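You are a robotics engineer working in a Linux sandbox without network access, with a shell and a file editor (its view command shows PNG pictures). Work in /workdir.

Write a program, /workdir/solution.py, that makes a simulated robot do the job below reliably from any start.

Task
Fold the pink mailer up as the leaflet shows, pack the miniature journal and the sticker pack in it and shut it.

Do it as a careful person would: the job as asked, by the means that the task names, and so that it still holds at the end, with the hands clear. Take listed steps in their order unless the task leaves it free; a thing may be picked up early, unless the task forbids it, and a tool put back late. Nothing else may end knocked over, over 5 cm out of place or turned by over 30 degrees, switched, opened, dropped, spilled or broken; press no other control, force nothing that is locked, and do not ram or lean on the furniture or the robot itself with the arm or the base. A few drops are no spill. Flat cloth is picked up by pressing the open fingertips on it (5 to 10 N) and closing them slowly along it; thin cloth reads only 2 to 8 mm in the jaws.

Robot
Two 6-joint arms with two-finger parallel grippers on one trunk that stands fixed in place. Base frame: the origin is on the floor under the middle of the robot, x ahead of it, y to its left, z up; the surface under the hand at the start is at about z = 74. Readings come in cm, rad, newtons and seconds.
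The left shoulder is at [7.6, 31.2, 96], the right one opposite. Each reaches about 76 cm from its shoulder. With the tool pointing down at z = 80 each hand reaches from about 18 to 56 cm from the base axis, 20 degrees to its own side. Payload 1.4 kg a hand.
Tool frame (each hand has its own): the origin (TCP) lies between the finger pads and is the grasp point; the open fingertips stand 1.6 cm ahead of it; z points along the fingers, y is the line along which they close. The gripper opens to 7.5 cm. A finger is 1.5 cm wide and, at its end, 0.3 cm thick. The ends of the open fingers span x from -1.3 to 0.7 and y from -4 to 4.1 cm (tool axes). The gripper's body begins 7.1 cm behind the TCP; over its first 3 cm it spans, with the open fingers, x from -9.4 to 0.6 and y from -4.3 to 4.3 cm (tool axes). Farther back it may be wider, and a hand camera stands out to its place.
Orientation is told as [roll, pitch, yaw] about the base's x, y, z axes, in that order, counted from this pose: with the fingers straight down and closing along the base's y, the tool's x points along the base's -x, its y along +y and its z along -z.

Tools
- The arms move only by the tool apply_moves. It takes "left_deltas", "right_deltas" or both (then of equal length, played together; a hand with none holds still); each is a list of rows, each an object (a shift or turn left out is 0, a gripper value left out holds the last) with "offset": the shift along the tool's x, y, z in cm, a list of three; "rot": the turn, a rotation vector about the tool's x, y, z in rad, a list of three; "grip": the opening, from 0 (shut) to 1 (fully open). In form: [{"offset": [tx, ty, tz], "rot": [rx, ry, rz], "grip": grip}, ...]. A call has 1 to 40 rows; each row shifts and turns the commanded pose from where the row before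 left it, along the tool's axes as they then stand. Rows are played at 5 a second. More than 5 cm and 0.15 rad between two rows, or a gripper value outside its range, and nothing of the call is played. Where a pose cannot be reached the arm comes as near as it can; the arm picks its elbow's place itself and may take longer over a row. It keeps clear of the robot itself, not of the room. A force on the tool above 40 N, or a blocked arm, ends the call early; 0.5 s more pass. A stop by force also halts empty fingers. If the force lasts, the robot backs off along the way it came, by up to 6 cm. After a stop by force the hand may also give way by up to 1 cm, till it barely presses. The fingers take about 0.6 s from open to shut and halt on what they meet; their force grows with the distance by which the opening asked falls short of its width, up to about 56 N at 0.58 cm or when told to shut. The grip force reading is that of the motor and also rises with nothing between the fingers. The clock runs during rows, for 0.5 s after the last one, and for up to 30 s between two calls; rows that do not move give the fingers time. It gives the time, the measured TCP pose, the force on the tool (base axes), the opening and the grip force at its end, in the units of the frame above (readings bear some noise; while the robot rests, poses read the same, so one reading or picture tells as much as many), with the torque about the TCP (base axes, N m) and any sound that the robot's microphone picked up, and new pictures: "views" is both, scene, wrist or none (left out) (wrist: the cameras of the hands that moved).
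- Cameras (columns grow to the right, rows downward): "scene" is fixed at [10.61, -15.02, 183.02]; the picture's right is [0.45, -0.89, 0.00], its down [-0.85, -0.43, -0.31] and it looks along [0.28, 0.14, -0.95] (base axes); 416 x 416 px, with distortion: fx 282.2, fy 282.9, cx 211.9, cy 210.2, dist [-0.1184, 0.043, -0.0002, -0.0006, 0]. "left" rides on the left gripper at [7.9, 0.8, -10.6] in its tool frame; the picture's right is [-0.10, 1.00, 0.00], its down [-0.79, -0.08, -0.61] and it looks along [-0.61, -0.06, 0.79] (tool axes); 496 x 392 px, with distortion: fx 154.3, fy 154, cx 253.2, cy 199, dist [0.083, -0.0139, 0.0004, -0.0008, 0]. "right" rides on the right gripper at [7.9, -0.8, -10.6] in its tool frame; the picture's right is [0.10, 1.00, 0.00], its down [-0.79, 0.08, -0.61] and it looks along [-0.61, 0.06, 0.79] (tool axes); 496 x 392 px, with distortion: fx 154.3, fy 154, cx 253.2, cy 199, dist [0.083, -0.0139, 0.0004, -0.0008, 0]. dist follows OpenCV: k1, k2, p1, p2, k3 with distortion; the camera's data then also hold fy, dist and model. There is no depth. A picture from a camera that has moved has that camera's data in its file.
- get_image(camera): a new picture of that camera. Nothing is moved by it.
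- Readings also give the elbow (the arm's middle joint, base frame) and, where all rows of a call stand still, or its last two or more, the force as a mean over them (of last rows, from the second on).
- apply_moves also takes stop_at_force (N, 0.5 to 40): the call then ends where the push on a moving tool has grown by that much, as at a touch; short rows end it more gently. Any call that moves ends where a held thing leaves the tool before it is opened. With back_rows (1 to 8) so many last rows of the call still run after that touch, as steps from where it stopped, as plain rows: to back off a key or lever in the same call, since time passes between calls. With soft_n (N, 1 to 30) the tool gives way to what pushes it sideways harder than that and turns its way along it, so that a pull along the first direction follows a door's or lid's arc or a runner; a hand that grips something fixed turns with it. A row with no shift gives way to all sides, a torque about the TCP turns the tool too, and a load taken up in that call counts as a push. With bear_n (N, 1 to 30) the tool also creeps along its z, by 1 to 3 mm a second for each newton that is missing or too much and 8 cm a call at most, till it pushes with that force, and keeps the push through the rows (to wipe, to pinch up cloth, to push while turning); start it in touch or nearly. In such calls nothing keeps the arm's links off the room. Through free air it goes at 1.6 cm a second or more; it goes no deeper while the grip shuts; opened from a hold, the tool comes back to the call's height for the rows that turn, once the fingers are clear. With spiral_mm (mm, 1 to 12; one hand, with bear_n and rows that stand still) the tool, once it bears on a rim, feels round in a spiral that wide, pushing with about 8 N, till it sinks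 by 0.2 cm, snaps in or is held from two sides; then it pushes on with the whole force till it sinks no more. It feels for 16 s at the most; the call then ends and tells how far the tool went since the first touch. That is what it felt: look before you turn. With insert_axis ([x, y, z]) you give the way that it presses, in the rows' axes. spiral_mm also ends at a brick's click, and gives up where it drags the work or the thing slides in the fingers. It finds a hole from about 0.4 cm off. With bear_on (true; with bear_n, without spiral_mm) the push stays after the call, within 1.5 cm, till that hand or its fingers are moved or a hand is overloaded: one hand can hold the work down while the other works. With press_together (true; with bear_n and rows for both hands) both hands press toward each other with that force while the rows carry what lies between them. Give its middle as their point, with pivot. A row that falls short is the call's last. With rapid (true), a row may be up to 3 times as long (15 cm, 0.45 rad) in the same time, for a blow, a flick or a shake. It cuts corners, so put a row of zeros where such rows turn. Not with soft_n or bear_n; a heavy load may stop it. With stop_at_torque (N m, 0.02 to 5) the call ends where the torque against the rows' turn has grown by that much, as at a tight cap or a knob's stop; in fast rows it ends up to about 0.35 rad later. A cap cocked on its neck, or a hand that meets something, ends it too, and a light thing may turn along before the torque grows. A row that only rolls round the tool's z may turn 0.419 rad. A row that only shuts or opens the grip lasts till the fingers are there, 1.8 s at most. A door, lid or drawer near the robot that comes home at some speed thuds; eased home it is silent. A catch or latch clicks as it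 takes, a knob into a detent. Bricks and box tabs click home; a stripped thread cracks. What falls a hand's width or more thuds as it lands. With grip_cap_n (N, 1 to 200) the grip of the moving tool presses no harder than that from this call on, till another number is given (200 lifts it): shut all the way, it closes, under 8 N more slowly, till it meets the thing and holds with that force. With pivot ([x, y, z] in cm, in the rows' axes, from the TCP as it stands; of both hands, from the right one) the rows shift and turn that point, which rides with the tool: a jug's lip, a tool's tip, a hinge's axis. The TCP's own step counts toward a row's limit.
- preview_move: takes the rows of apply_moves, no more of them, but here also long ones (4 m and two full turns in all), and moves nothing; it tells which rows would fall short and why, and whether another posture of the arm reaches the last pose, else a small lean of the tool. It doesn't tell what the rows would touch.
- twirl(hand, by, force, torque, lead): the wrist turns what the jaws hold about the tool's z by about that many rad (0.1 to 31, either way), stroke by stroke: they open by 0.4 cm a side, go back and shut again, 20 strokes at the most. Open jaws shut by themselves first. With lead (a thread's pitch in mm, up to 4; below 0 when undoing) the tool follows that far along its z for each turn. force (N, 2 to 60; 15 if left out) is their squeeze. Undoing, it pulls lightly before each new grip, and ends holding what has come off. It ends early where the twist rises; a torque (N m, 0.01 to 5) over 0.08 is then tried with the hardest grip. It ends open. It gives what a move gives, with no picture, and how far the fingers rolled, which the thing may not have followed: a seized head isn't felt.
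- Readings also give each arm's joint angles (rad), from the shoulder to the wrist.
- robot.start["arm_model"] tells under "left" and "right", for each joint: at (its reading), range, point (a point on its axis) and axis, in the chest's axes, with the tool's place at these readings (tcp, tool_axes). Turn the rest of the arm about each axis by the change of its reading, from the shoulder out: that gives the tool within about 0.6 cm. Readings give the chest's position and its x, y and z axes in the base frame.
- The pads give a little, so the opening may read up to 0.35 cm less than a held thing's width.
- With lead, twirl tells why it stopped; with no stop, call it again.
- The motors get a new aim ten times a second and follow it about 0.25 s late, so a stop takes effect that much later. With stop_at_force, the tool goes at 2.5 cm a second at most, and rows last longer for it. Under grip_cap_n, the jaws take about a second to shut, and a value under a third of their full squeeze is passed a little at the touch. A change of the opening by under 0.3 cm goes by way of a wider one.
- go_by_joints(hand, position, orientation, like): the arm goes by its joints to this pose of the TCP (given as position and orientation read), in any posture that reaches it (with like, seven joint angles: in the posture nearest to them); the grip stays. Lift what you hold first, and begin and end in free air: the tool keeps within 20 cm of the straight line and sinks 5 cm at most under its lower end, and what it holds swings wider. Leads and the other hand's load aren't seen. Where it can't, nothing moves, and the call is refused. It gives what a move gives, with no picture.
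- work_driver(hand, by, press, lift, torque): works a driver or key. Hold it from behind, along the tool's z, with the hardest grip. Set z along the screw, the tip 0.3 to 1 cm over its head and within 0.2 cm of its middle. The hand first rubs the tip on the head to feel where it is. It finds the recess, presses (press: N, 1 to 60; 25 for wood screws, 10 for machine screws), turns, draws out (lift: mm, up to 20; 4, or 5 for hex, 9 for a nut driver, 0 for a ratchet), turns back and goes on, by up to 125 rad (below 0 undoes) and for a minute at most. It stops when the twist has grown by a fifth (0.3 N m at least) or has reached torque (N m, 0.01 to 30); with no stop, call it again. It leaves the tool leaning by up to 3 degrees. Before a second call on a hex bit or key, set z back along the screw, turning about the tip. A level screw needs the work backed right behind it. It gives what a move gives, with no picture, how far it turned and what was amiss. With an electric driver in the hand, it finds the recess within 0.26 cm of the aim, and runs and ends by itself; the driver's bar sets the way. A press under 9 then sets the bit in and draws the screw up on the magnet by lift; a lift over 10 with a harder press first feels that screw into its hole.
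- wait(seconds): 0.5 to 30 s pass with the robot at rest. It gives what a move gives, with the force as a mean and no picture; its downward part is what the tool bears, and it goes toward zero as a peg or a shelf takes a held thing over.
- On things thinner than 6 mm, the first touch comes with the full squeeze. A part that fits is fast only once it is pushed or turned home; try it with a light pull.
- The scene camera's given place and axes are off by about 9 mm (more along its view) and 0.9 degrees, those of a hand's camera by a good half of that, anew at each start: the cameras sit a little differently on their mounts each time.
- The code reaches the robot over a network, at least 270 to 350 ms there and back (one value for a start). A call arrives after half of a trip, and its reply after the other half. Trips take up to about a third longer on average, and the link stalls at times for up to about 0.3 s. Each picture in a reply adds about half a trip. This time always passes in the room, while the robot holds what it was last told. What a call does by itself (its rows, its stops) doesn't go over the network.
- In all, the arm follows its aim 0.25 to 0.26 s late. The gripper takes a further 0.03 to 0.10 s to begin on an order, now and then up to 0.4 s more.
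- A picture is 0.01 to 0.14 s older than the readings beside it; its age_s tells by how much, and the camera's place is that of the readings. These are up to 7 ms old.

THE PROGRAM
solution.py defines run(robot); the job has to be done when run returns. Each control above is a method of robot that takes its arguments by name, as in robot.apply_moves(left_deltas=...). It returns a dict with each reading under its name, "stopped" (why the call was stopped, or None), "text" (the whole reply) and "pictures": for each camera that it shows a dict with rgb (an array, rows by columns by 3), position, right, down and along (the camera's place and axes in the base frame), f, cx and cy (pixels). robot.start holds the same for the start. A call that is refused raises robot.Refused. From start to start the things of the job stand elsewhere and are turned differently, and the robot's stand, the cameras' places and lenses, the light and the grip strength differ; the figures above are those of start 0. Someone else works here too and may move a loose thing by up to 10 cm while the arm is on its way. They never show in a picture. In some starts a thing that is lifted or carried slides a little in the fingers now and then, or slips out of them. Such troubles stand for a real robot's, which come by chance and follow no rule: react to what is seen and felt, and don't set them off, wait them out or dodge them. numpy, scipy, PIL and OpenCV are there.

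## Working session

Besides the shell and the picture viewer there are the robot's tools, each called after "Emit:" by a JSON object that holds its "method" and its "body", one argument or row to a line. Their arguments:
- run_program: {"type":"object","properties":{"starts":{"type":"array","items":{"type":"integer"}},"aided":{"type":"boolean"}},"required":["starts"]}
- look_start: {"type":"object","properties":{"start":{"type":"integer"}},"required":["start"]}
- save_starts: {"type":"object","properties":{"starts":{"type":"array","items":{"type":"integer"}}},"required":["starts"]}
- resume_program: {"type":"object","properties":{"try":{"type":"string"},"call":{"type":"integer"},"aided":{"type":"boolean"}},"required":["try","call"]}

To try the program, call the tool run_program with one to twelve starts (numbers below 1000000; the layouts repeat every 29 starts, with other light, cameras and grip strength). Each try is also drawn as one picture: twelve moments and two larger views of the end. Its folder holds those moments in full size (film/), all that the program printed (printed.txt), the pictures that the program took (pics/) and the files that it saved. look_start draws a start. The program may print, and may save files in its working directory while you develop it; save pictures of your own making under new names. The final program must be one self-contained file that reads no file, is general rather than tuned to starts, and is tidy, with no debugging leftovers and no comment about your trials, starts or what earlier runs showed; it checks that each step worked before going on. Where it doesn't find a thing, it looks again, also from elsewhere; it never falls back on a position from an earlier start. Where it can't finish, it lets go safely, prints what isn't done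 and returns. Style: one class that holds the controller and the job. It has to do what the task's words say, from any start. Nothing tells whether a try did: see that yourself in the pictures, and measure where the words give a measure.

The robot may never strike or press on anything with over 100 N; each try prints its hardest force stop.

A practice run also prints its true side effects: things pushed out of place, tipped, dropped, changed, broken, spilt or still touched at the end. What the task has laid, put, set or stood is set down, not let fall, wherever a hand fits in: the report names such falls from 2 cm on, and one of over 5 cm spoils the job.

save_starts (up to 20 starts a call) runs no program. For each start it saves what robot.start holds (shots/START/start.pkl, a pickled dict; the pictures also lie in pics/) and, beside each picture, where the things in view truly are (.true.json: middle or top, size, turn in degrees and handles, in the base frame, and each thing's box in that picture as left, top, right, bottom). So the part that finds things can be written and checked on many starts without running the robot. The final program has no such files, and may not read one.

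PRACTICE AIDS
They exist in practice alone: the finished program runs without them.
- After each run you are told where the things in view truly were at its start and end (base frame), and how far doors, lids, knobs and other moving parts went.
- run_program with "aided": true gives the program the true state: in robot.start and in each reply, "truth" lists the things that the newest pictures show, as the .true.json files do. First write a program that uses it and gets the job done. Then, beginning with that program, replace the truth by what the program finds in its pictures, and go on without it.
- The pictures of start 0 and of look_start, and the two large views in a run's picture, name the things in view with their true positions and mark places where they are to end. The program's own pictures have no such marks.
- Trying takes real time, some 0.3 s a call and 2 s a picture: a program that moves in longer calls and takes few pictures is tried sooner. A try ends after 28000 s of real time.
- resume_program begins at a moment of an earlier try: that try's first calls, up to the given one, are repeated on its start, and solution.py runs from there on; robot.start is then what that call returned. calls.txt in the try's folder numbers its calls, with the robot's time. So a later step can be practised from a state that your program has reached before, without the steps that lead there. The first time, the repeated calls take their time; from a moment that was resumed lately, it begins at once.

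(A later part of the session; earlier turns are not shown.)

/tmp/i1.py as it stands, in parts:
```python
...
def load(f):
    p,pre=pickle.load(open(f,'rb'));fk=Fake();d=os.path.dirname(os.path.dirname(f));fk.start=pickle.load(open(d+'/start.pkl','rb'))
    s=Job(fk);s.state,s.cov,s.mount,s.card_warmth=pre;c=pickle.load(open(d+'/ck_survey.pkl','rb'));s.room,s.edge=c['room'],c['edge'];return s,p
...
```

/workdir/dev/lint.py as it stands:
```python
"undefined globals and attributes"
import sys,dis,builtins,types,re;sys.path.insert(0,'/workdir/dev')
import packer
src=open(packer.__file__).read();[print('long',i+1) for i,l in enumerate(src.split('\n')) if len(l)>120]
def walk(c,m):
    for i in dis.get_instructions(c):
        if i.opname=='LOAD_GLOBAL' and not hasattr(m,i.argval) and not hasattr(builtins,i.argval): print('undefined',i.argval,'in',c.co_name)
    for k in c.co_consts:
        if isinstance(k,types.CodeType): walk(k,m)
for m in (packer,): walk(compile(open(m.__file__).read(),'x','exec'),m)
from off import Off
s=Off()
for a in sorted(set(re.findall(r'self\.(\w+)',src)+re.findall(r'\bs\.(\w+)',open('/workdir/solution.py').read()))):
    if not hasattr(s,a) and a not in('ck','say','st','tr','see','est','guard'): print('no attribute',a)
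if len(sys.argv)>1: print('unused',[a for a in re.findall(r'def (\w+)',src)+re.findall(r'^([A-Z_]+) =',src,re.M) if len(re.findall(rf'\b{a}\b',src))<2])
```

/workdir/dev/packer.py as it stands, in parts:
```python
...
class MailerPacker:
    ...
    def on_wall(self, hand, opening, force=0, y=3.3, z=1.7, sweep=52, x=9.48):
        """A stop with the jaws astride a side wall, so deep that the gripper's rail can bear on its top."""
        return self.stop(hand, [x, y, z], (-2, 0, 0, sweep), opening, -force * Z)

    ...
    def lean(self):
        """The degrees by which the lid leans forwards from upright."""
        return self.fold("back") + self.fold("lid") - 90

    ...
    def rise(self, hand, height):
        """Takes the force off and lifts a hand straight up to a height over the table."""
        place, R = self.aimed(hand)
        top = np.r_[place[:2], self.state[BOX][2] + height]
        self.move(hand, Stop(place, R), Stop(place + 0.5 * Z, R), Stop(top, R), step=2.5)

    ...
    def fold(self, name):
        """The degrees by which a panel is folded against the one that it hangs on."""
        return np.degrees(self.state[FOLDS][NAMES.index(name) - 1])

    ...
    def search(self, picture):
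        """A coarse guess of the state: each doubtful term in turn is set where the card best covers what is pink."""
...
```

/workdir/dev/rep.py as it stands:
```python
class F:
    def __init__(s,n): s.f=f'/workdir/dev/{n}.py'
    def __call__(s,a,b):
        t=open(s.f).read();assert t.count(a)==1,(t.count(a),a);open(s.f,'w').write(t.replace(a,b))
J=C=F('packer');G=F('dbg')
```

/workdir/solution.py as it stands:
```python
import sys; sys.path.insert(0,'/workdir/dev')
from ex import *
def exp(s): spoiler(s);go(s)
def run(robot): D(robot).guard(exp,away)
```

Emit:
{"method": "run_program", "body": {
  "starts": [16,124,19,114,126,112],
  "aided": true
}}

```text
start 16: the program ran to its end; ended at 1394 s after 561 calls; force stops 0; side effects: none; picture: runs/107_start16/film.png
truly, at the start (base frame, cm): pink mailer middle [52.5, 5.6, 74.1], turned 137.0 degrees; miniature journal middle [45.4, 37.7, 74.9], turned 140.0 degrees; pink mailer inside top [52.2, 5.3, 74.3], turned 137.0 degrees; sticker pack middle [39.7, -32.8, 74.8], turned -20.0 degrees; pink mailer right inner wall middle [38.4, 18.9, 74.1], turned to 0.0 degrees (shut 90.0, open 0.0); pink mailer right wall top middle [40.8, 16.7, 74.1], turned to 0.0 degrees (shut 90.0, open 0.0); pink mailer right outer wall middle [43.1, 14.4, 74.1], turned to -0.0 degrees (shut 90.0, open 0.0); pink mailer right back ear middle [37.7, 7.6, 74.1], turned to 0.0 degrees (shut 90.0, open 0.0); pink mailer right front ear middle [49.6, 20.3, 74.1], turned to -0.0 degrees (shut 90.0, open 0.0); pink mailer right lid wing middle [32.4, 0.2, 74.1], turned to 0.0 degrees (shut 90.0, open 0.0); pink mailer back wall middle [46.4, -0.8, 74.1], turned to -0.0 degrees (shut 90.0, open 0.0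); pink mailer front wall middle [58.5, 12.0, 74.1], turned to 0.0 degrees (shut 90.0, open 0.0); pink mailer lid middle [40.4, -7.2, 74.1], turned to -0.0 degrees (shut 90.0, open 0.0); pink mailer tuck flap middle [34.7, -13.2, 74.1], turned to -0.0 degrees (shut 90.0, open 0.0); pink mailer left back ear middle [55.3, -9.0, 74.1], turned to 0.0 degrees (shut 90.0, open 0.0); pink mailer left outer wall middle [61.8, -3.2, 74.1], turned to -0.0 degrees (shut 90.0, open 0.0)
truly, at the end (base frame, cm): pink mailer right wall top middle [39.0, -9.9, 80.0], turned to 90.9 degrees (shut 90.0, open 0.0); pink mailer left wall top middle [39.2, 9.1, 80.0], turned to 90.9 degrees (shut 90.0, open 0.0); pink mailer right outer wall middle [39.0, -10.2, 77.1], turned to 89.5 degrees (shut 90.0, open 0.0); pink mailer right inner wall middle [39.0, -9.5, 77.1], turned to 88.4 degrees (shut 90.0, open 0.0); pink mailer left outer wall middle [39.2, 9.5, 77.1], turned to 89.5 degrees (shut 90.0, open 0.0); pink mailer left inner wall middle [39.2, 8.7, 77.1], turned to 88.4 degrees (shut 90.0, open 0.0); pink mailer left lid wing middle [39.2, 8.2, 77.6], turned to 92.6 degrees (shut 90.0, open 0.0)
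truly, parts that move: pink mailer right inner wall turns from 90 (shut) to 0 (open) degrees: 0 at the start, 0 to 111.3 on the way, 88.4 at the end; pink mailer right wall top turns from 90 (shut) to 0 (open) degrees: 0 at the start, 0 to 92.4 on the way, 90.9 at the end; pink mailer right outer wall turns from 90 (shut) to 0 (open) degrees: -0 at the start, -0.1 to 90.5 on the way, 89.5 at the end; pink mailer right back ear turns from 90 (shut) to 0 (open) degrees: 0 at the start, -10.5 to 165.7 on the way, 89.5 at the end; pink mailer right front ear turns from 90 (shut) to 0 (open) degrees: -0 at the start, -13 to 141 on the way, 89.5 at the end; pink mailer right lid wing turns from 90 (shut) to 0 (open) degrees: 0 at the start, 0 to 166.2 on the way, 94.6 at the end; pink mailer back wall turns from 90 (shut) to 0 (open) degrees: -0 at the start, -0.4 to 111.7 on the way, 91.3 at the end; pink mailer front wall turns from 90 (shut) to 0 (open) degrees: 0 at the start, 0 to 141 on the way, 89.1 at the end
Trouble: spoilt on purpose.
Trouble: spoilt on purpose.

start 124: the program ran to its end; ended at 1389 s after 564 calls; force stops 0; side effects: none; picture: runs/107_start124/film.png
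truly, at the start (base frame, cm): pink mailer middle [42.9, -7.2, 74.1], turned 56.0 degrees; miniature journal middle [36.4, 22.6, 74.9], turned 67.0 degrees; pink mailer inside top [42.6, -7.0, 74.3], turned 56.0 degrees; sticker pack middle [34.2, -37.6, 74.8], turned 1.0 degrees; pink mailer left inner wall middle [32.3, -23.3, 74.1], turned to 0.0 degrees (shut 90.0, open 0.0); pink mailer lid middle [28.3, 2.5, 74.1], turned to -0.0 degrees (shut 90.0, open 0.0); pink mailer left wall top middle [34.0, -20.6, 74.1], turned to 0.0 degrees (shut 90.0, open 0.0); pink mailer tuck flap middle [21.4, 7.1, 74.1], turned to -0.0 degrees (shut 90.0, open 0.0); pink mailer left outer wall middle [35.9, -17.9, 74.1], turned to -0.0 degrees (shut 90.0, open 0.0); pink mailer right lid wing middle [34.2, 11.6, 74.1], turned to 0.0 degrees (shut 90.0, open 0.0); pink mailer back wall middle [35.5, -2.3, 74.1], turned to -0.0 degrees (shut 90.0, open 0.0); pink mailer left back ear middle [29.0, -12.5, 74.1], turned to 0.0 degrees (shut 90.0, open 0.0); pink mailer left lid wing middle [22.2, -6.5, 74.1], turned to 0.0 degrees (shut 90.0, open 0.0); pink mailer left front ear middle [43.5, -22.1, 74.1], turned to -0.0 degrees (shut 90.0, open 0.0); pink mailer right back ear middle [42.4, 7.7, 74.1], turned to 0.0 degrees (shut 90.0, open 0.0); pink mailer front wall middle [50.3, -12.1, 74.1], turned to 0.0 degrees (shut 90.0, open 0.0)
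truly, at the end (base frame, cm): pink mailer left wall top middle [38.4, 8.6, 80.0], turned to 91.0 degrees (shut 90.0, open 0.0); pink mailer right wall top middle [38.8, -10.4, 80.1], turned to 89.0 degrees (shut 90.0, open 0.0); pink mailer left outer wall middle [38.4, 9.0, 77.1], turned to 89.5 degrees (shut 90.0, open 0.0); pink mailer right outer wall middle [38.8, -10.7, 77.1], turned to 89.5 degrees (shut 90.0, open 0.0); pink mailer left inner wall middle [38.4, 8.3, 77.1], turned to 88.3 degrees (shut 90.0, open 0.0); pink mailer left lid wing middle [38.4, 7.6, 77.7], turned to 95.3 degrees (shut 90.0, open 0.0); pink mailer right inner wall middle [38.8, -10.0, 77.2], turned to 90.3 degrees (shut 90.0, open 0.0)
truly, parts that move: pink mailer left inner wall turns from 90 (shut) to 0 (open) degrees: 0 at the start, 0 to 113.1 on the way, 88.3 at the end; pink mailer lid turns from 90 (shut) to 0 (open) degrees: -0 at the start, -15.6 to 91 on the way, 91 at the end; pink mailer left wall top turns from 90 (shut) to 0 (open) degrees: 0 at the start, 0 to 92.6 on the way, 91 at the end; pink mailer tuck flap turns from 90 (shut) to 0 (open) degrees: -0 at the start, -0 to 116.1 on the way, 88.6 at the end; pink mailer left outer wall turns from 90 (shut) to 0 (open) degrees: -0 at the start, -0 to 90.5 on the way, 89.5 at the end; pink mailer right lid wing turns from 90 (shut) to 0 (open) degrees: 0 at the start, 0 to 168.6 on the way, 99.4 at the end; pink mailer back wall turns from 90 (shut) to 0 (open) degrees: -0 at the start, -0.5 to 141.3 on the way, 91.3 at the end; pink mailer left back ear turns from 90 (shut) to 0 (open) degrees: 0 at the start, -11.1 to 157.2 on the way, 89.5 at the end
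Trouble: spoilt on purpose.
Trouble: spoilt on purpose.

start 19: the program ran to its end; ended at 1349 s after 544 calls; force stops 0; side effects: none; picture: runs/107_start19/film.png
truly, at the start (base frame, cm): pink mailer middle [47.3, -3.7, 74.1], turned -127.0 degrees; miniature journal middle [33.2, 25.5, 74.9], turned -7.0 degrees; pink mailer inside top [47.6, -4.0, 74.3], turned -127.0 degrees; sticker pack middle [44.8, -48.2, 74.8], turned -153.0 degrees; pink mailer right inner wall middle [35.6, -19.1, 74.1], turned to 0.0 degrees (shut 90.0, open 0.0); pink mailer right wall top middle [37.6, -16.5, 74.1], turned to 0.0 degrees (shut 90.0, open 0.0); pink mailer front wall middle [40.3, 1.6, 74.1], turned to 0.0 degrees (shut 90.0, open 0.0); pink mailer right back ear middle [46.9, -18.7, 74.1], turned to 0.0 degrees (shut 90.0, open 0.0); pink mailer right outer wall middle [39.6, -13.9, 74.1], turned to -0.0 degrees (shut 90.0, open 0.0); pink mailer left front ear middle [47.7, 11.2, 74.1], turned to -0.0 degrees (shut 90.0, open 0.0); pink mailer right front ear middle [33.0, -8.1, 74.1], turned to -0.0 degrees (shut 90.0, open 0.0); pink mailer right lid wing middle [54.8, -23.1, 74.1], turned to 0.0 degrees (shut 90.0, open 0.0); pink mailer left outer wall middle [55.1, 6.5, 74.1], turned to -0.0 degrees (shut 90.0, open 0.0); pink mailer left wall top middle [57.0, 9.1, 74.1], turned to 0.0 degrees (shut 90.0, open 0.0); pink mailer back wall middle [54.4, -9.1, 74.1], turned to -0.0 degrees (shut 90.0, open 0.0); pink mailer left inner wall middle [59.0, 11.6, 74.1], turned to 0.0 degrees (shut 90.0, open 0.0)
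truly, at the end (base frame, cm): pink mailer left wall top middle [37.7, 9.1, 80.0], turned to 90.8 degrees (shut 90.0, open 0.0); pink mailer right wall top middle [37.4, -9.9, 80.1], turned to 90.4 degrees (shut 90.0, open 0.0); pink mailer left outer wall middle [37.7, 9.5, 77.1], turned to 89.5 degrees (shut 90.0, open 0.0); pink mailer right outer wall middle [37.4, -10.3, 77.1], turned to 89.5 degrees (shut 90.0, open 0.0); pink mailer right inner wall middle [37.4, -9.5, 77.1], turned to 88.9 degrees (shut 90.0, open 0.0); pink mailer left lid wing middle [37.7, 8.1, 77.7], turned to 95.5 degrees (shut 90.0, open 0.0)
truly, parts that move: pink mailer right inner wall turns from 90 (shut) to 0 (open) degrees: 0 at the start, 0 to 113.2 on the way, 88.9 at the end; pink mailer right wall top turns from 90 (shut) to 0 (open) degrees: 0 at the start, 0 to 91.6 on the way, 90.4 at the end; pink mailer front wall turns from 90 (shut) to 0 (open) degrees: 0 at the start, 0 to 141.1 on the way, 89 at the end; pink mailer right back ear turns from 90 (shut) to 0 (open) degrees: 0 at the start, -8.8 to 164.8 on the way, 89.5 at the end; pink mailer right outer wall turns from 90 (shut) to 0 (open) degrees: -0 at the start, -0.1 to 90.9 on the way, 89.5 at the end; pink mailer left front ear turns from 90 (shut) to 0 (open) degrees: -0 at the start, -13.3 to 142.3 on the way, 89.5 at the end; pink mailer right front ear turns from 90 (shut) to 0 (open) degrees: -0 at the start, -13.3 to 143.4 on the way, 89.5 at the end; pink mailer right lid wing turns from 90 (shut) to 0 (open) degrees: 0 at the start, 0 to 166.1 on the way, 96.1 at the end
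Trouble: spoilt on purpose.
Trouble: spoilt on purpose.

start 114: the program ran to its end; ended at 1350 s after 535 calls; force stops 0; side effects: none; picture: runs/107_start114/film.png
truly, at the start (base frame, cm): pink mailer middle [43.8, -5.7, 74.1], turned -54.0 degrees; miniature journal middle [37.8, 27.7, 74.9], turned 101.0 degrees; pink mailer inside top [44.2, -5.5, 74.3], turned -54.0 degrees; sticker pack middle [37.1, -34.4, 74.8], turned 58.0 degrees; pink mailer left inner wall middle [32.4, 9.9, 74.1], turned to 0.0 degrees (shut 90.0, open 0.0); pink mailer left wall top middle [34.3, 7.3, 74.1], turned to 0.0 degrees (shut 90.0, open 0.0); pink mailer left front ear middle [29.6, -1.1, 74.1], turned to -0.0 degrees (shut 90.0, open 0.0); pink mailer left outer wall middle [36.3, 4.6, 74.1], turned to -0.0 degrees (shut 90.0, open 0.0); pink mailer left back ear middle [43.7, 9.2, 74.1], turned to 0.0 degrees (shut 90.0, open 0.0); pink mailer front wall middle [36.7, -10.9, 74.1], turned to 0.0 degrees (shut 90.0, open 0.0); pink mailer back wall middle [51.0, -0.5, 74.1], turned to -0.0 degrees (shut 90.0, open 0.0); pink mailer left lid wing middle [51.7, 13.5, 74.1], turned to 0.0 degrees (shut 90.0, open 0.0); pink mailer lid middle [58.0, 4.6, 74.1], turned to -0.0 degrees (shut 90.0, open 0.0); pink mailer right front ear middle [43.9, -20.6, 74.1], turned to -0.0 degrees (shut 90.0, open 0.0); pink mailer right outer wall middle [51.4, -16.0, 74.1], turned to -0.0 degrees (shut 90.0, open 0.0); pink mailer right back ear middle [58.0, -10.3, 74.1], turned to 0.0 degrees (shut 90.0, open 0.0)
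truly, at the end (base frame, cm): pink mailer right wall top middle [38.4, -9.9, 80.0], turned to 91.0 degrees (shut 90.0, open 0.0); pink mailer right outer wall middle [38.4, -10.2, 77.1], turned to 89.5 degrees (shut 90.0, open 0.0); pink mailer left wall top middle [37.9, 9.2, 80.1], turned to 80.5 degrees (shut 90.0, open 0.0); pink mailer right inner wall middle [38.4, -9.5, 77.1], turned to 88.3 degrees (shut 90.0, open 0.0); pink mailer left outer wall middle [37.9, 9.5, 77.1], turned to 89.6 degrees (shut 90.0, open 0.0); pink mailer left inner wall middle [37.9, 8.8, 77.3], turned to 98.7 degrees (shut 90.0, open 0.0)
truly, parts that move: pink mailer left inner wall turns from 90 (shut) to 0 (open) degrees: 0 at the start, 0 to 122.1 on the way, 98.7 at the end; pink mailer left wall top turns from 90 (shut) to 0 (open) degrees: 0 at the start, 0 to 81.9 on the way, 80.5 at the end; pink mailer left front ear turns from 90 (shut) to 0 (open) degrees: -0 at the start, -11.9 to 141.8 on the way, 89.5 at the end; pink mailer left outer wall turns from 90 (shut) to 0 (open) degrees: -0 at the start, -0.2 to 90.5 on the way, 89.6 at the end; pink mailer left back ear turns from 90 (shut) to 0 (open) degrees: 0 at the start, -10.5 to 157.3 on the way, 89.5 at the end; pink mailer front wall turns from 90 (shut) to 0 (open) degrees: 0 at the start, 0 to 140.5 on the way, 89 at the end; pink mailer back wall turns from 90 (shut) to 0 (open) degrees: -0 at the start, -0.3 to 111.4 on the way, 91.3 at the end; pink mailer left lid wing turns from 90 (shut) to 0 (open) degrees: 0 at the start, 0 to 162.2 on the way, 95.7 at the end
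Trouble: spoilt on purpose.
Trouble: spoilt on purpose.

start 126: the program ran to its end; ended at 1370 s after 546 calls; force stops 0; side effects: none; picture: runs/107_start126/film.png
truly, at the start (base frame, cm): pink mailer middle [34.6, 4.3, 74.1], turned -87.0 degrees; miniature journal middle [27.8, 41.3, 74.9], turned 121.0 degrees; pink mailer inside top [35.0, 4.3, 74.3], turned -87.0 degrees; sticker pack middle [43.5, -25.1, 74.8], turned -48.0 degrees; pink mailer left inner wall middle [33.7, 23.5, 74.1], turned to 0.0 degrees (shut 90.0, open 0.0); pink mailer left wall top middle [33.9, 20.3, 74.1], turned to 0.0 degrees (shut 90.0, open 0.0); pink mailer left outer wall middle [34.0, 17.0, 74.1], turned to -0.0 degrees (shut 90.0, open 0.0); pink mailer left front ear middle [25.4, 15.9, 74.1], turned to -0.0 degrees (shut 90.0, open 0.0); pink mailer right front ear middle [26.5, -8.3, 74.1], turned to -0.0 degrees (shut 90.0, open 0.0); pink mailer left back ear middle [42.8, 16.8, 74.1], turned to 0.0 degrees (shut 90.0, open 0.0); pink mailer right outer wall middle [35.3, -8.5, 74.1], turned to -0.0 degrees (shut 90.0, open 0.0); pink mailer right wall top middle [35.4, -11.8, 74.1], turned to 0.0 degrees (shut 90.0, open 0.0); pink mailer right inner wall middle [35.6, -15.0, 74.1], turned to 0.0 degrees (shut 90.0, open 0.0); pink mailer front wall middle [25.8, 3.8, 74.1], turned to 0.0 degrees (shut 90.0, open 0.0); pink mailer left lid wing middle [51.8, 15.9, 74.1], turned to 0.0 degrees (shut 90.0, open 0.0); pink mailer right back ear middle [43.9, -7.4, 74.1], turned to 0.0 degrees (shut 90.0, open 0.0)
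truly, at the end (base frame, cm): pink mailer right wall top middle [37.6, -8.7, 80.0], turned to 90.8 degrees (shut 90.0, open 0.0); pink mailer left wall top middle [37.3, 10.3, 80.0], turned to 90.8 degrees (shut 90.0, open 0.0); pink mailer right outer wall middle [37.6, -9.1, 77.1], turned to 89.5 degrees (shut 90.0, open 0.0); pink mailer left outer wall middle [37.3, 10.6, 77.1], turned to 89.5 degrees (shut 90.0, open 0.0); pink mailer right inner wall middle [37.6, -8.3, 77.1], turned to 88.5 degrees (shut 90.0, open 0.0); pink mailer left lid wing middle [37.3, 9.2, 77.7], turned to 98.5 degrees (shut 90.0, open 0.0)
truly, parts that move: pink mailer left inner wall turns from 90 (shut) to 0 (open) degrees: 0 at the start, 0 to 112.2 on the way, 88.5 at the end; pink mailer left wall top turns from 90 (shut) to 0 (open) degrees: 0 at the start, 0 to 92.4 on the way, 90.8 at the end; pink mailer left outer wall turns from 90 (shut) to 0 (open) degrees: -0 at the start, -0.1 to 90.5 on the way, 89.5 at the end; pink mailer left front ear turns from 90 (shut) to 0 (open) degrees: -0 at the start, -13.6 to 140.4 on the way, 89.5 at the end; pink mailer right front ear turns from 90 (shut) to 0 (open) degrees: -0 at the start, -13.6 to 139.8 on the way, 89.5 at the end; pink mailer left back ear turns from 90 (shut) to 0 (open) degrees: 0 at the start, -11.3 to 160.9 on the way, 89.5 at the end; pink mailer right outer wall turns from 90 (shut) to 0 (open) degrees: -0 at the start, -0.1 to 90.5 on the way, 89.5 at the end; pink mailer right wall top turns from 90 (shut) to 0 (open) degrees: 0 at the start, 0 to 93.5 on the way, 90.8 at the end
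Trouble: spoilt on purpose.
Trouble: spoilt on purpose.

start 112: the program ran to its end; ended at 1380 s after 557 calls; force stops 0; side effects: none; picture: runs/107_start112/film.png
truly, at the start (base frame, cm): pink mailer middle [47.8, 11.6, 74.1], turned -173.0 degrees; miniature journal middle [42.5, 31.3, 74.9], turned -128.0 degrees; pink mailer inside top [47.8, 11.2, 74.3], turned -173.0 degrees; sticker pack middle [37.3, -22.1, 74.8], turned -98.0 degrees; pink mailer right front ear middle [34.8, 18.8, 74.1], turned to -0.0 degrees (shut 90.0, open 0.0); pink mailer right outer wall middle [35.1, 10.1, 74.1], turned to -0.0 degrees (shut 90.0, open 0.0); pink mailer right wall top middle [31.8, 9.7, 74.1], turned to -0.0 degrees (shut 90.0, open 0.0); pink mailer right inner wall middle [28.6, 9.3, 74.1], turned to -0.0 degrees (shut 90.0, open 0.0); pink mailer right back ear middle [36.8, 1.5, 74.1], turned to 0.0 degrees (shut 90.0, open 0.0); pink mailer front wall middle [46.8, 20.3, 74.1], turned to 0.0 degrees (shut 90.0, open 0.0); pink mailer right lid wing middle [39.0, -7.2, 74.1], turned to 0.0 degrees (shut 90.0, open 0.0); pink mailer back wall middle [48.8, 2.8, 74.1], turned to -0.0 degrees (shut 90.0, open 0.0); pink mailer lid middle [49.8, -5.9, 74.1], turned to -0.0 degrees (shut 90.0, open 0.0); pink mailer left front ear middle [58.8, 21.6, 74.1], turned to -0.0 degrees (shut 90.0, open 0.0); pink mailer tuck flap middle [50.8, -14.1, 74.1], turned to -0.0 degrees (shut 90.0, open 0.0); pink mailer left outer wall middle [60.5, 13.0, 74.1], turned to -0.0 degrees (shut 90.0, open 0.0)
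truly, at the end (base frame, cm): pink mailer right wall top middle [38.6, -9.6, 80.0], turned to 90.6 degrees (shut 90.0, open 0.0); pink mailer left wall top middle [38.1, 9.4, 80.0], turned to 90.6 degrees (shut 90.0, open 0.0); pink mailer right outer wall middle [38.6, -10.0, 77.1], turned to 89.5 degrees (shut 90.0, open 0.0); pink mailer left outer wall middle [38.1, 9.7, 77.1], turned to 89.5 degrees (shut 90.0, open 0.0); pink mailer right inner wall middle [38.6, -9.3, 77.1], turned to 88.7 degrees (shut 90.0, open 0.0); pink mailer left inner wall middle [38.1, 9.0, 77.1], turned to 88.7 degrees (shut 90.0, open 0.0); pink mailer left lid wing middle [38.1, 8.5, 77.6], turned to 91.7 degrees (shut 90.0, open 0.0)
truly, parts that move: pink mailer right front ear turns from 90 (shut) to 0 (open) degrees: -0 at the start, -13.2 to 140.7 on the way, 89.5 at the end; pink mailer right outer wall turns from 90 (shut) to 0 (open) degrees: -0 at the start, -0.1 to 90.5 on the way, 89.5 at the end; pink mailer right wall top turns from 90 (shut) to 0 (open) degrees: -0 at the start, -0 to 92.8 on the way, 90.6 at the end; pink mailer right inner wall turns from 90 (shut) to 0 (open) degrees: -0 at the start, -0 to 112.3 on the way, 88.7 at the end; pink mailer right back ear turns from 90 (shut) to 0 (open) degrees: 0 at the start, -8.8 to 169.5 on the way, 89.5 at the end; pink mailer front wall turns from 90 (shut) to 0 (open) degrees: 0 at the start, 0 to 141.1 on the way, 89.1 at the end; pink mailer right lid wing turns from 90 (shut) to 0 (open) degrees: 0 at the start, 0 to 170.3 on the way, 100.2 at the end; pink mailer back wall turns from 90 (shut) to 0 (open) degrees: -0 at the start, -0.7 to 110.3 on the way, 91.3 at the end
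Trouble: spoilt on purpose.
Trouble: spoilt on purpose.
```

```bash
cd /workdir; dev/Z 150 | grep -v spoilt; W=190 dev/R 107_start114 "TROUBLE spoilt" "CK sideL" | tail -32; grep -c guide_tabs runs/107_*/log.txt; grep -c "left the tool" runs/107_*/log.txt
```

```text
== 107_start112
[555] CK shut t 1370.7 M(38.3 -0.1 0.1 -89.0 0.0) J(39.6 3.5 1.2 -91.0 0.0) P(38.9 -3.5 1.1 -87.0 0.0)
== 107_start114
[268] NEAREST line_tracks:1277 left (37.0 10.0 80.3) (0.09 0.82 2.60 -1.48 0.68 1.13) 1
[533] CK shut t 1340.1 M(38.2 -0.4 0.1 -88.0 0.0) J(39.0 3.4 1.2 88.0 0.0) P(39.2 -3.8 1.1 92.0 0.0) Lt=80 Li=99
== 107_start124
[284] NEAREST line_tracks:1277 left (37.1 9.6 80.1) (0.18 0.84 2.60 -1.48 0.73 1.04) 1
[562] CK shut t 1380.0 M(38.6 -0.9 0.1 -89.0 0.0) J(39.6 2.2 1.2 89.0 0.0) P(39.3 -4.4 1.1 93.0 0.0) B=91 lid=91
== 107_start126
[277] BADLOOK {'back': 79.5}
[544] CK shut t 1360.2 M(37.5 0.8 0.1 -89.0 0.0) J(39.2 3.9 1.2 90.0 0.0) P(37.7 -2.7 1.1 -88.0 0.0) B=91 lid=91
== 107_start16
[559] CK shut t 1384.1 M(39.1 -0.4 0.1 -91.0 0.0) P(40.1 -3.9 1.1 -87.0 0.0) lid=91
== 107_start19
[542] CK shut t 1339.2 M(37.6 -0.4 0.1 -91.0 0.0) J(39.1 3.3 1.2 -93.0 0.0) P(38.2 -3.9 1.1 -88.0 0.0) B=91 lid=91 tuck=89
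[272] roll_side:717 L(-8.2 -1.6 5.0) f(1 0 -2) w4.31/1.0 | Lbe=98 Li=71
[273] TEXT stopped in row 7 (left hand): the held thing left the tool; the commanded pose is now the measured one
[274] play:1308 L(-8.2 -1.8 2.7) e(0.1 -0.3 -0.2) w4.01/0.0 R(5.4 -6.9 2.0) e(0.6 -1.0 -0.6) f(0 1 -15) w0.21/54.7 | B=79 Lt=53 Li=91
[274] roll_side:718 L(-8.2 -1.8 2.7) e(0.1 -0.3 -0.2) w4.01/0.0
[275] seat_tabs:743 L(-8.0 3.4 2.4) e(0.5 -0.2 0.3) f(-1 -1 2) w3.63/0.7 | Li=97
[276] seat_tabs:745 L(-9.0 3.5 2.5) e(0.5 0.0 0.1) f(-2 -3 4) w1.48/18.5 | Li=116
[277] seat_tabs:746 L(-9.2 3.5 2.5) f(-1 -3 4) w0.84/33.6 | Lt=57 Li=122
[278] seat_tabs:750 L(-9.2 2.3 1.2) e(0.3 -1.0 -0.5) f(-2 -2 -10) w1.58/0.3 | B=82 Lt=63 Li=112
[279] seat_tabs:751 L(-9.1 2.3 1.2) e(0.4 -1.0 -0.5) f(-2 -2 -9) w0.84/55.1 | Lt=69
[280] seat_tabs:752 L(-9.1 2.3 1.2) e(0.4 -1.0 -0.5) f(-2 -2 -10) w0.91/7.4
[281] seat_tabs:753 L(-9.1 2.3 1.1) e(0.4 -1.0 -0.6) f(-2 -2 -10) w1.61/0.4 | Li=108
[282] guide_tabs:762 L(-9.5 2.9 2.0) e(-0.0 -0.5 -0.2) f(-1 -1 3) w1.63/0.5
[283] guide_tabs:763 L(-9.4 2.9 2.0) e(0.1 -0.5 -0.2) f(-1 -2 3) w0.84/54.6 | Li=111
[284] guide_tabs:765 L(-9.4 2.9 2.1) e(0.1 -0.5 -0.1) f(-1 -1 3) w0.97/1.4
[285] guide_tabs:767 L(-9.3 2.3 1.0) e(0.2 -1.0 -0.7) f(-2 -2 -16) w0.93/0.0 | Lt=73 Li=107
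[286] dwell | Lt=79 Li=101
[287] TEXT heard: click, click
[287] guide_tabs:769 L(-9.1 2.2 0.9) e(0.4 -1.1 -0.8) f(-3 -2 -15) w1.61/0.1 | Li=98
[288] dwell
[288] CK lockL t 703.9
[289] finish_side:781 L(-9.1 2.2 0.9) e(0.4 -1.1 -0.8) f(-3 -2 -17) w1.63/0.1
[290] dwell
[291] finish_side:783 L(-9.5 0.4 3.1) e(-0.0 0.4 0.6) w1.65/0.0
[292] let_go:1242 L(-9.6 0.1 3.0) e(-0.1 0.2 0.5) w5.05/0.0
[293] let_go:1243 L(-9.6 -3.8 9.2) e(-0.4 -0.1 0.2) w5.05/0.0
[294] step_aside:329 L(-21.5 -0.7 12.0) e(-0.5 0.3 -0.0) f(2 0 -3)
[295] let_go:1242 R(5.1 -6.0 2.6) w4.98/0.0
[296] let_go:1243 R(8.0 -6.4 8.9) w4.98/0.1
[297] step_aside:329 R(21.2 -1.1 11.8)
[299] track glance:1109 l 0.97 (38.4 -0.0 0.2 -90.1) F=92~1 B=85~1 lid=7~2 Lw=7~3
[300] track glance:1109 r 0.96 (38.3 -0.2 0.2 -90.3) F=91~0 B=83~1 lid=3~1 Lw=13~1
[300] CK sideL t 734.2
runs/107_start112/log.txt:0
runs/107_start114/log.txt:5
runs/107_start124/log.txt:0
runs/107_start126/log.txt:0
runs/107_start16/log.txt:0
runs/107_start19/log.txt:0
runs/107_start112/log.txt:4
runs/107_start114/log.txt:5
runs/107_start124/log.txt:3
runs/107_start126/log.txt:4
runs/107_start16/log.txt:2
runs/107_start19/log.txt:3
```

```bash
cd /workdir; cat > dev/tabs3.py <<'E'
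import pickle,sys,re,glob,numpy as np,os
from scipy.spatial.transform import Rotation as Ro
for d in sorted(glob.glob('runs/10[67]_start*')):
    log=open(d+'/log.txt').read();calls=pickle.load(open(d+'/calls.pkl','rb'));out=[d[5:]]
    for k,ck in (('left','lockL'),('right','lockR')):
        m=re.search(r'\[(\d+)\] CK '+ck,log)
        if not m: continue
        n=int(m.group(1));pre=log[:m.start()]
        a=[int(x) for x in re.findall(r'\[(\d+)\] \. seat_tabs:(?:736|746) ',pre)][-1]
        b=int(re.search(r'\[(\d+)\] \. dwell',log[m.end():]).group(1))
        def sw(i):
            r=calls[i-1][2];R=Ro.from_euler('xyz',r[k+'_orientation']).as_matrix()@np.diag([-1,1,-1]);return round(np.degrees(np.arccos(-R[2,2])),1),round(r[k+'_position'][2]+1.6*R[2,2]-74,1)
        T={t['name']:t for t in calls[b-1][2].get('truth') or []}
        out+=[k,*sw(a),'->',*sw(b),'Lt',T.get(f'pink mailer {k} wall top',{}).get('now')]
    print(*out)
E
python3 dev/tabs3.py; grep -n "JOINT_STIFFNESS =" dev/packer.py; grep -n "def lead" -A10 dev/packer.py
```

```text
106_start103 left 54.5 3.3 -> 51.9 1.8 Lt 90.8 right 54.4 3.3 -> 52.0 1.9 Lt 91.7
106_start105 left 55.0 3.4 -> 53.1 2.1 Lt 86.2 right 54.2 3.3 -> 53.0 2.1 Lt 91.0
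106_start112 left 52.7 2.7 -> 51.7 1.4 Lt 90.6 right 52.4 2.7 -> 51.1 1.4 Lt 91.9
106_start114 left 54.2 3.5 -> 52.3 1.9 Lt 91.5 right 55.4 4.2 -> 53.4 2.7 Lt 92.4
106_start124 left 53.4 3.0 -> 52.2 1.8 Lt 90.1
106_start126 left 53.3 2.6 -> 51.5 1.3 Lt 90.2 right 53.4 3.6 -> 51.6 2.0 Lt 92.2
106_start15 left 53.2 2.9 -> 51.6 1.6 Lt 91.9 right 54.2 3.5 -> 52.8 2.2 Lt 93.2
106_start16
106_start17 left 52.9 3.0 -> 50.4 1.6 Lt 90.0 right 51.2 2.1 -> 50.7 1.1 Lt 91.2
106_start19 left 52.9 2.8 -> 52.3 1.6 Lt 92.2 right 49.7 1.4 -> 49.4 0.6 Lt 92.5
107_start112 left 52.7 2.8 -> 50.6 1.3 Lt 90.4 right 52.6 2.6 -> 51.4 1.4 Lt 92.5
107_start114 left 54.5 3.7 -> 52.2 2.0 Lt 81.3 right 55.9 4.4 -> 53.7 2.8 Lt 92.6
107_start124 left 54.2 3.3 -> 51.8 1.8 Lt 90.4 right 49.3 1.3 -> 48.4 0.2 Lt 90.1
107_start126 left 52.2 2.2 -> 51.4 1.3 Lt 91.4 right 53.7 3.5 -> 51.3 2.0 Lt 92.3
107_start16 left 54.1 3.1 -> 52.2 1.8 Lt 89.9 right 54.5 3.4 -> 52.0 1.9 Lt 92.4
107_start19 left 53.2 2.9 -> 52.1 1.7 Lt 90.3 right 50.3 1.6 -> 49.4 0.6 Lt 91.6
59:JOINT_STIFFNESS = np.array([80, 80, 80, 10, 10, 10])
1354:    def lead(self, hand):
1355-        """How far the motors must be told beyond their aim, against friction, weight and play."""
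1356-        load = self.gravity(hand, self.aim[hand])
1357-        scale, bias = self.servo[hand].T
1358-        drag = (JOINT_DRAG + JOINT_DRAG_PER_LOAD * np.abs(load)) * scale - self.state[ARM[hand]][12:18]
1359-        jacobian = self.forward(hand, self.aim[hand])[2]
1360-        push = self.force[hand] @ jacobian[:3] / 100 / JOINT_STIFFNESS
1361-        push /= max(1, np.linalg.norm(jacobian[:3] @ push) / 13, np.linalg.norm(jacobian[3:] @ push) / 0.38)
1362-        return drag * self.heading[hand] + JOINT_BIAS_PER_LOAD * load + bias + self.trim[hand] + push
1363-
1364-    def learn_servo(self, hand):
```

```bash
cd /workdir; grep -E "^\[(24[5-9]|25[0-9]|288)\]" runs/107_start114/log.txt | cut -c1-200; python3 - <<'E'
import pickle
calls=pickle.load(open('/workdir/runs/107_start114/calls.pkl','rb'))
for i in (277,281,285,286,288,290,291):
    T={t['name']:t for t in calls[i-1][2].get('truth') or []}
    print(i,T['pink mailer']['centre'],T['pink mailer']['yaw'],[(k[12:],t['now']) for k,t in T.items() if 'now' in t and ('left' in k or k.endswith(('front wall','back wall')))])
E
```

```text
[245] . back_off:322 R(7.9 -6.6 9.8) w2.20/0.0 | 
[246] . step_aside:329 L(-20.9 -0.5 12.0) e(0.1 0.5 0.0) w0.00/37.4 | M(39.9 5.3 0.2 -100.0 0.0) Lo=41 Lt=35 Li=52
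[247] . step_aside:329 R(21.2 -1.1 11.9) w0.00/42.3 | 
[248] . inspect:1098 L(-18.9 0.1 12.0) w0.00/37.7 R(19.2 -0.2 11.8) w0.00/42.5 | 
[249] track glance:1109 l 0.79 (37.8 4.8 0.2 -100.5) F=88~1 B=75~2 lid=8~2 Lfe=85~15 Lbe=85~15 Lo=38~1 Lt=29~4 Li=40~6 Lw=11~2 | 
[250] track glance:1109 r 1.0 (37.9 4.9 0.2 -100.4) F=88~1 B=77~1 lid=6~2 Lfe=85~15 Lbe=85~15 Lo=38~1 Lt=28~4 Li=41~5 Lw=10~2 | 
[251] . hold_front:628 R(17.1 -6.5 11.9) w5.00/0.0 | 
[252] . hold_front:629 R(4.9 -6.4 10.9) w5.00/0.0 | B=79
[253] . hold_front:630 R(5.2 -6.6 2.4) w5.00/0.1 | 
[254] . hold_front:631 R(5.0 -6.3 2.4) f(1 -0 2) w0.21/55.4 | M(39.6 5.6 0.2 -100.0 0.0) F=87
[255] . hold_front:632 R(5.0 -6.3 2.4) f(1 -0 2) w0.21/55.3 | 
[256] . hold_front:638 R(5.1 -6.3 2.3) w0.21/54.8 | M(40.7 0.6 0.2 -89.0 0.0) B=76
[257] . hold_front:639 R(5.3 -6.9 2.0) e(0.3 -0.8 -0.6) f(1 0 -13) w0.21/55.4 | 
[258] . inspect:1098 L(-19.0 0.1 12.0) w0.00/37.4 | 
[259] track glance:1109 l 0.92 (38.8 -0.0 0.2 -88.6) F=90~1 B=76~1 lid=7~2 Lfe=85~15 Lbe=85~15 Lo=39~1 Lt=23~3 Li=52~4 Lw=10~2 | 
[288] . dwell | 
[288] CK lockL t 703.9 real 805 M(40.3 0.1 0.1 -90.0 0.0) J(43.5 44.5 0.9 91.0 0.0) P(44.4 -41.4 0.8 92.0 0.0) F=88 B=84 Lfe=90 Lbe=90 Lo=90 Lt=81 Li=98 Lw=13
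277 [40.3, 0.1, 74.2] -90.0 [('left back ear', 90.0), ('left inner wall', 122.1), ('left outer wall', 90.5), ('left wall top', 57.2), ('front wall', 88.2), ('left front ear', 89.9), ('left lid wing', 13.3), ('back wall', 81.0)]
281 [40.3, 0.1, 74.1] -90.0 [('left back ear', 89.5), ('left inner wall', 107.8), ('left outer wall', 89.8), ('left wall top', 70.2), ('left front ear', 89.5), ('front wall', 87.9), ('back wall', 83.0), ('left lid wing', 13.2)]
285 [40.3, 0.1, 74.1] -90.0 [('left back ear', 89.5), ('left outer wall', 89.9), ('left inner wall', 107.4), ('left wall top', 72.7), ('front wall', 87.9), ('left front ear', 89.6), ('left lid wing', 13.2), ('back wall', 83.1)]
286 [40.3, 0.1, 74.1] -90.0 [('left back ear', 89.5), ('left outer wall', 89.7), ('left inner wall', 101.4), ('left wall top', 78.9), ('front wall', 87.9), ('left front ear', 89.5), ('left lid wing', 13.2), ('back wall', 83.5)]
288 [40.3, 0.1, 74.1] -90.0 [('left back ear', 89.6), ('left inner wall', 98.4), ('left outer wall', 89.6), ('left wall top', 80.8), ('front wall', 87.9), ('left front ear', 89.5), ('back wall', 83.6), ('left lid wing', 13.2)]
290 [40.3, 0.1, 74.1] -90.0 [('left back ear', 89.7), ('left inner wall', 98.4), ('left outer wall', 89.6), ('left wall top', 81.3), ('front wall', 87.9), ('left front ear', 89.5), ('back wall', 83.6), ('left lid wing', 13.2)]
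291 [40.3, 0.1, 74.1] -90.0 [('left inner wall', 99.4), ('left outer wall', 89.6), ('left wall top', 79.8), ('left front ear', 89.5), ('left back ear', 89.5), ('front wall', 87.9), ('left lid wing', 13.2), ('back wall', 83.6)]
```

```bash
cd /workdir; grep -n "def lean" -A4 dev/packer.py; cd dev; python3 - <<'E'
from rep import *
J('''        if x < 20 and self.fold("back") > 10:
''','''        if x < 20 and self.fold("back") > 10:
            if z < 8 and abs(self.lean()) < 20:
                self.rise(hand, 9)
''')
J("def on_wall(self, hand, opening, force=0, y=3.3,","def on_wall(self, hand, opening, force=0, y=3.8,")
J("self.on_wall(hand, 1.6, 0, 3.4, 2.2))","self.on_wall(hand, 1.6, 0, 3.7, 2.2))")
J("self.on_wall(hand, snug, 0, 3.4, 2.2)]","self.on_wall(hand, snug, 0, 3.7, 2.2)]")
E
cd ..; python3 dev/lint.py 1; dev/F <<'E'
def exp(s): go(s)
E
```

```text
1083:    def lean(self):
1084-        """The degrees by which the lid leans forwards from upright."""
1085-        return self.fold("back") + self.fold("lid") - 90
1086-
1087-    # ---------------------------------------------------------------- checks
unused ['__init__', 'run']
```

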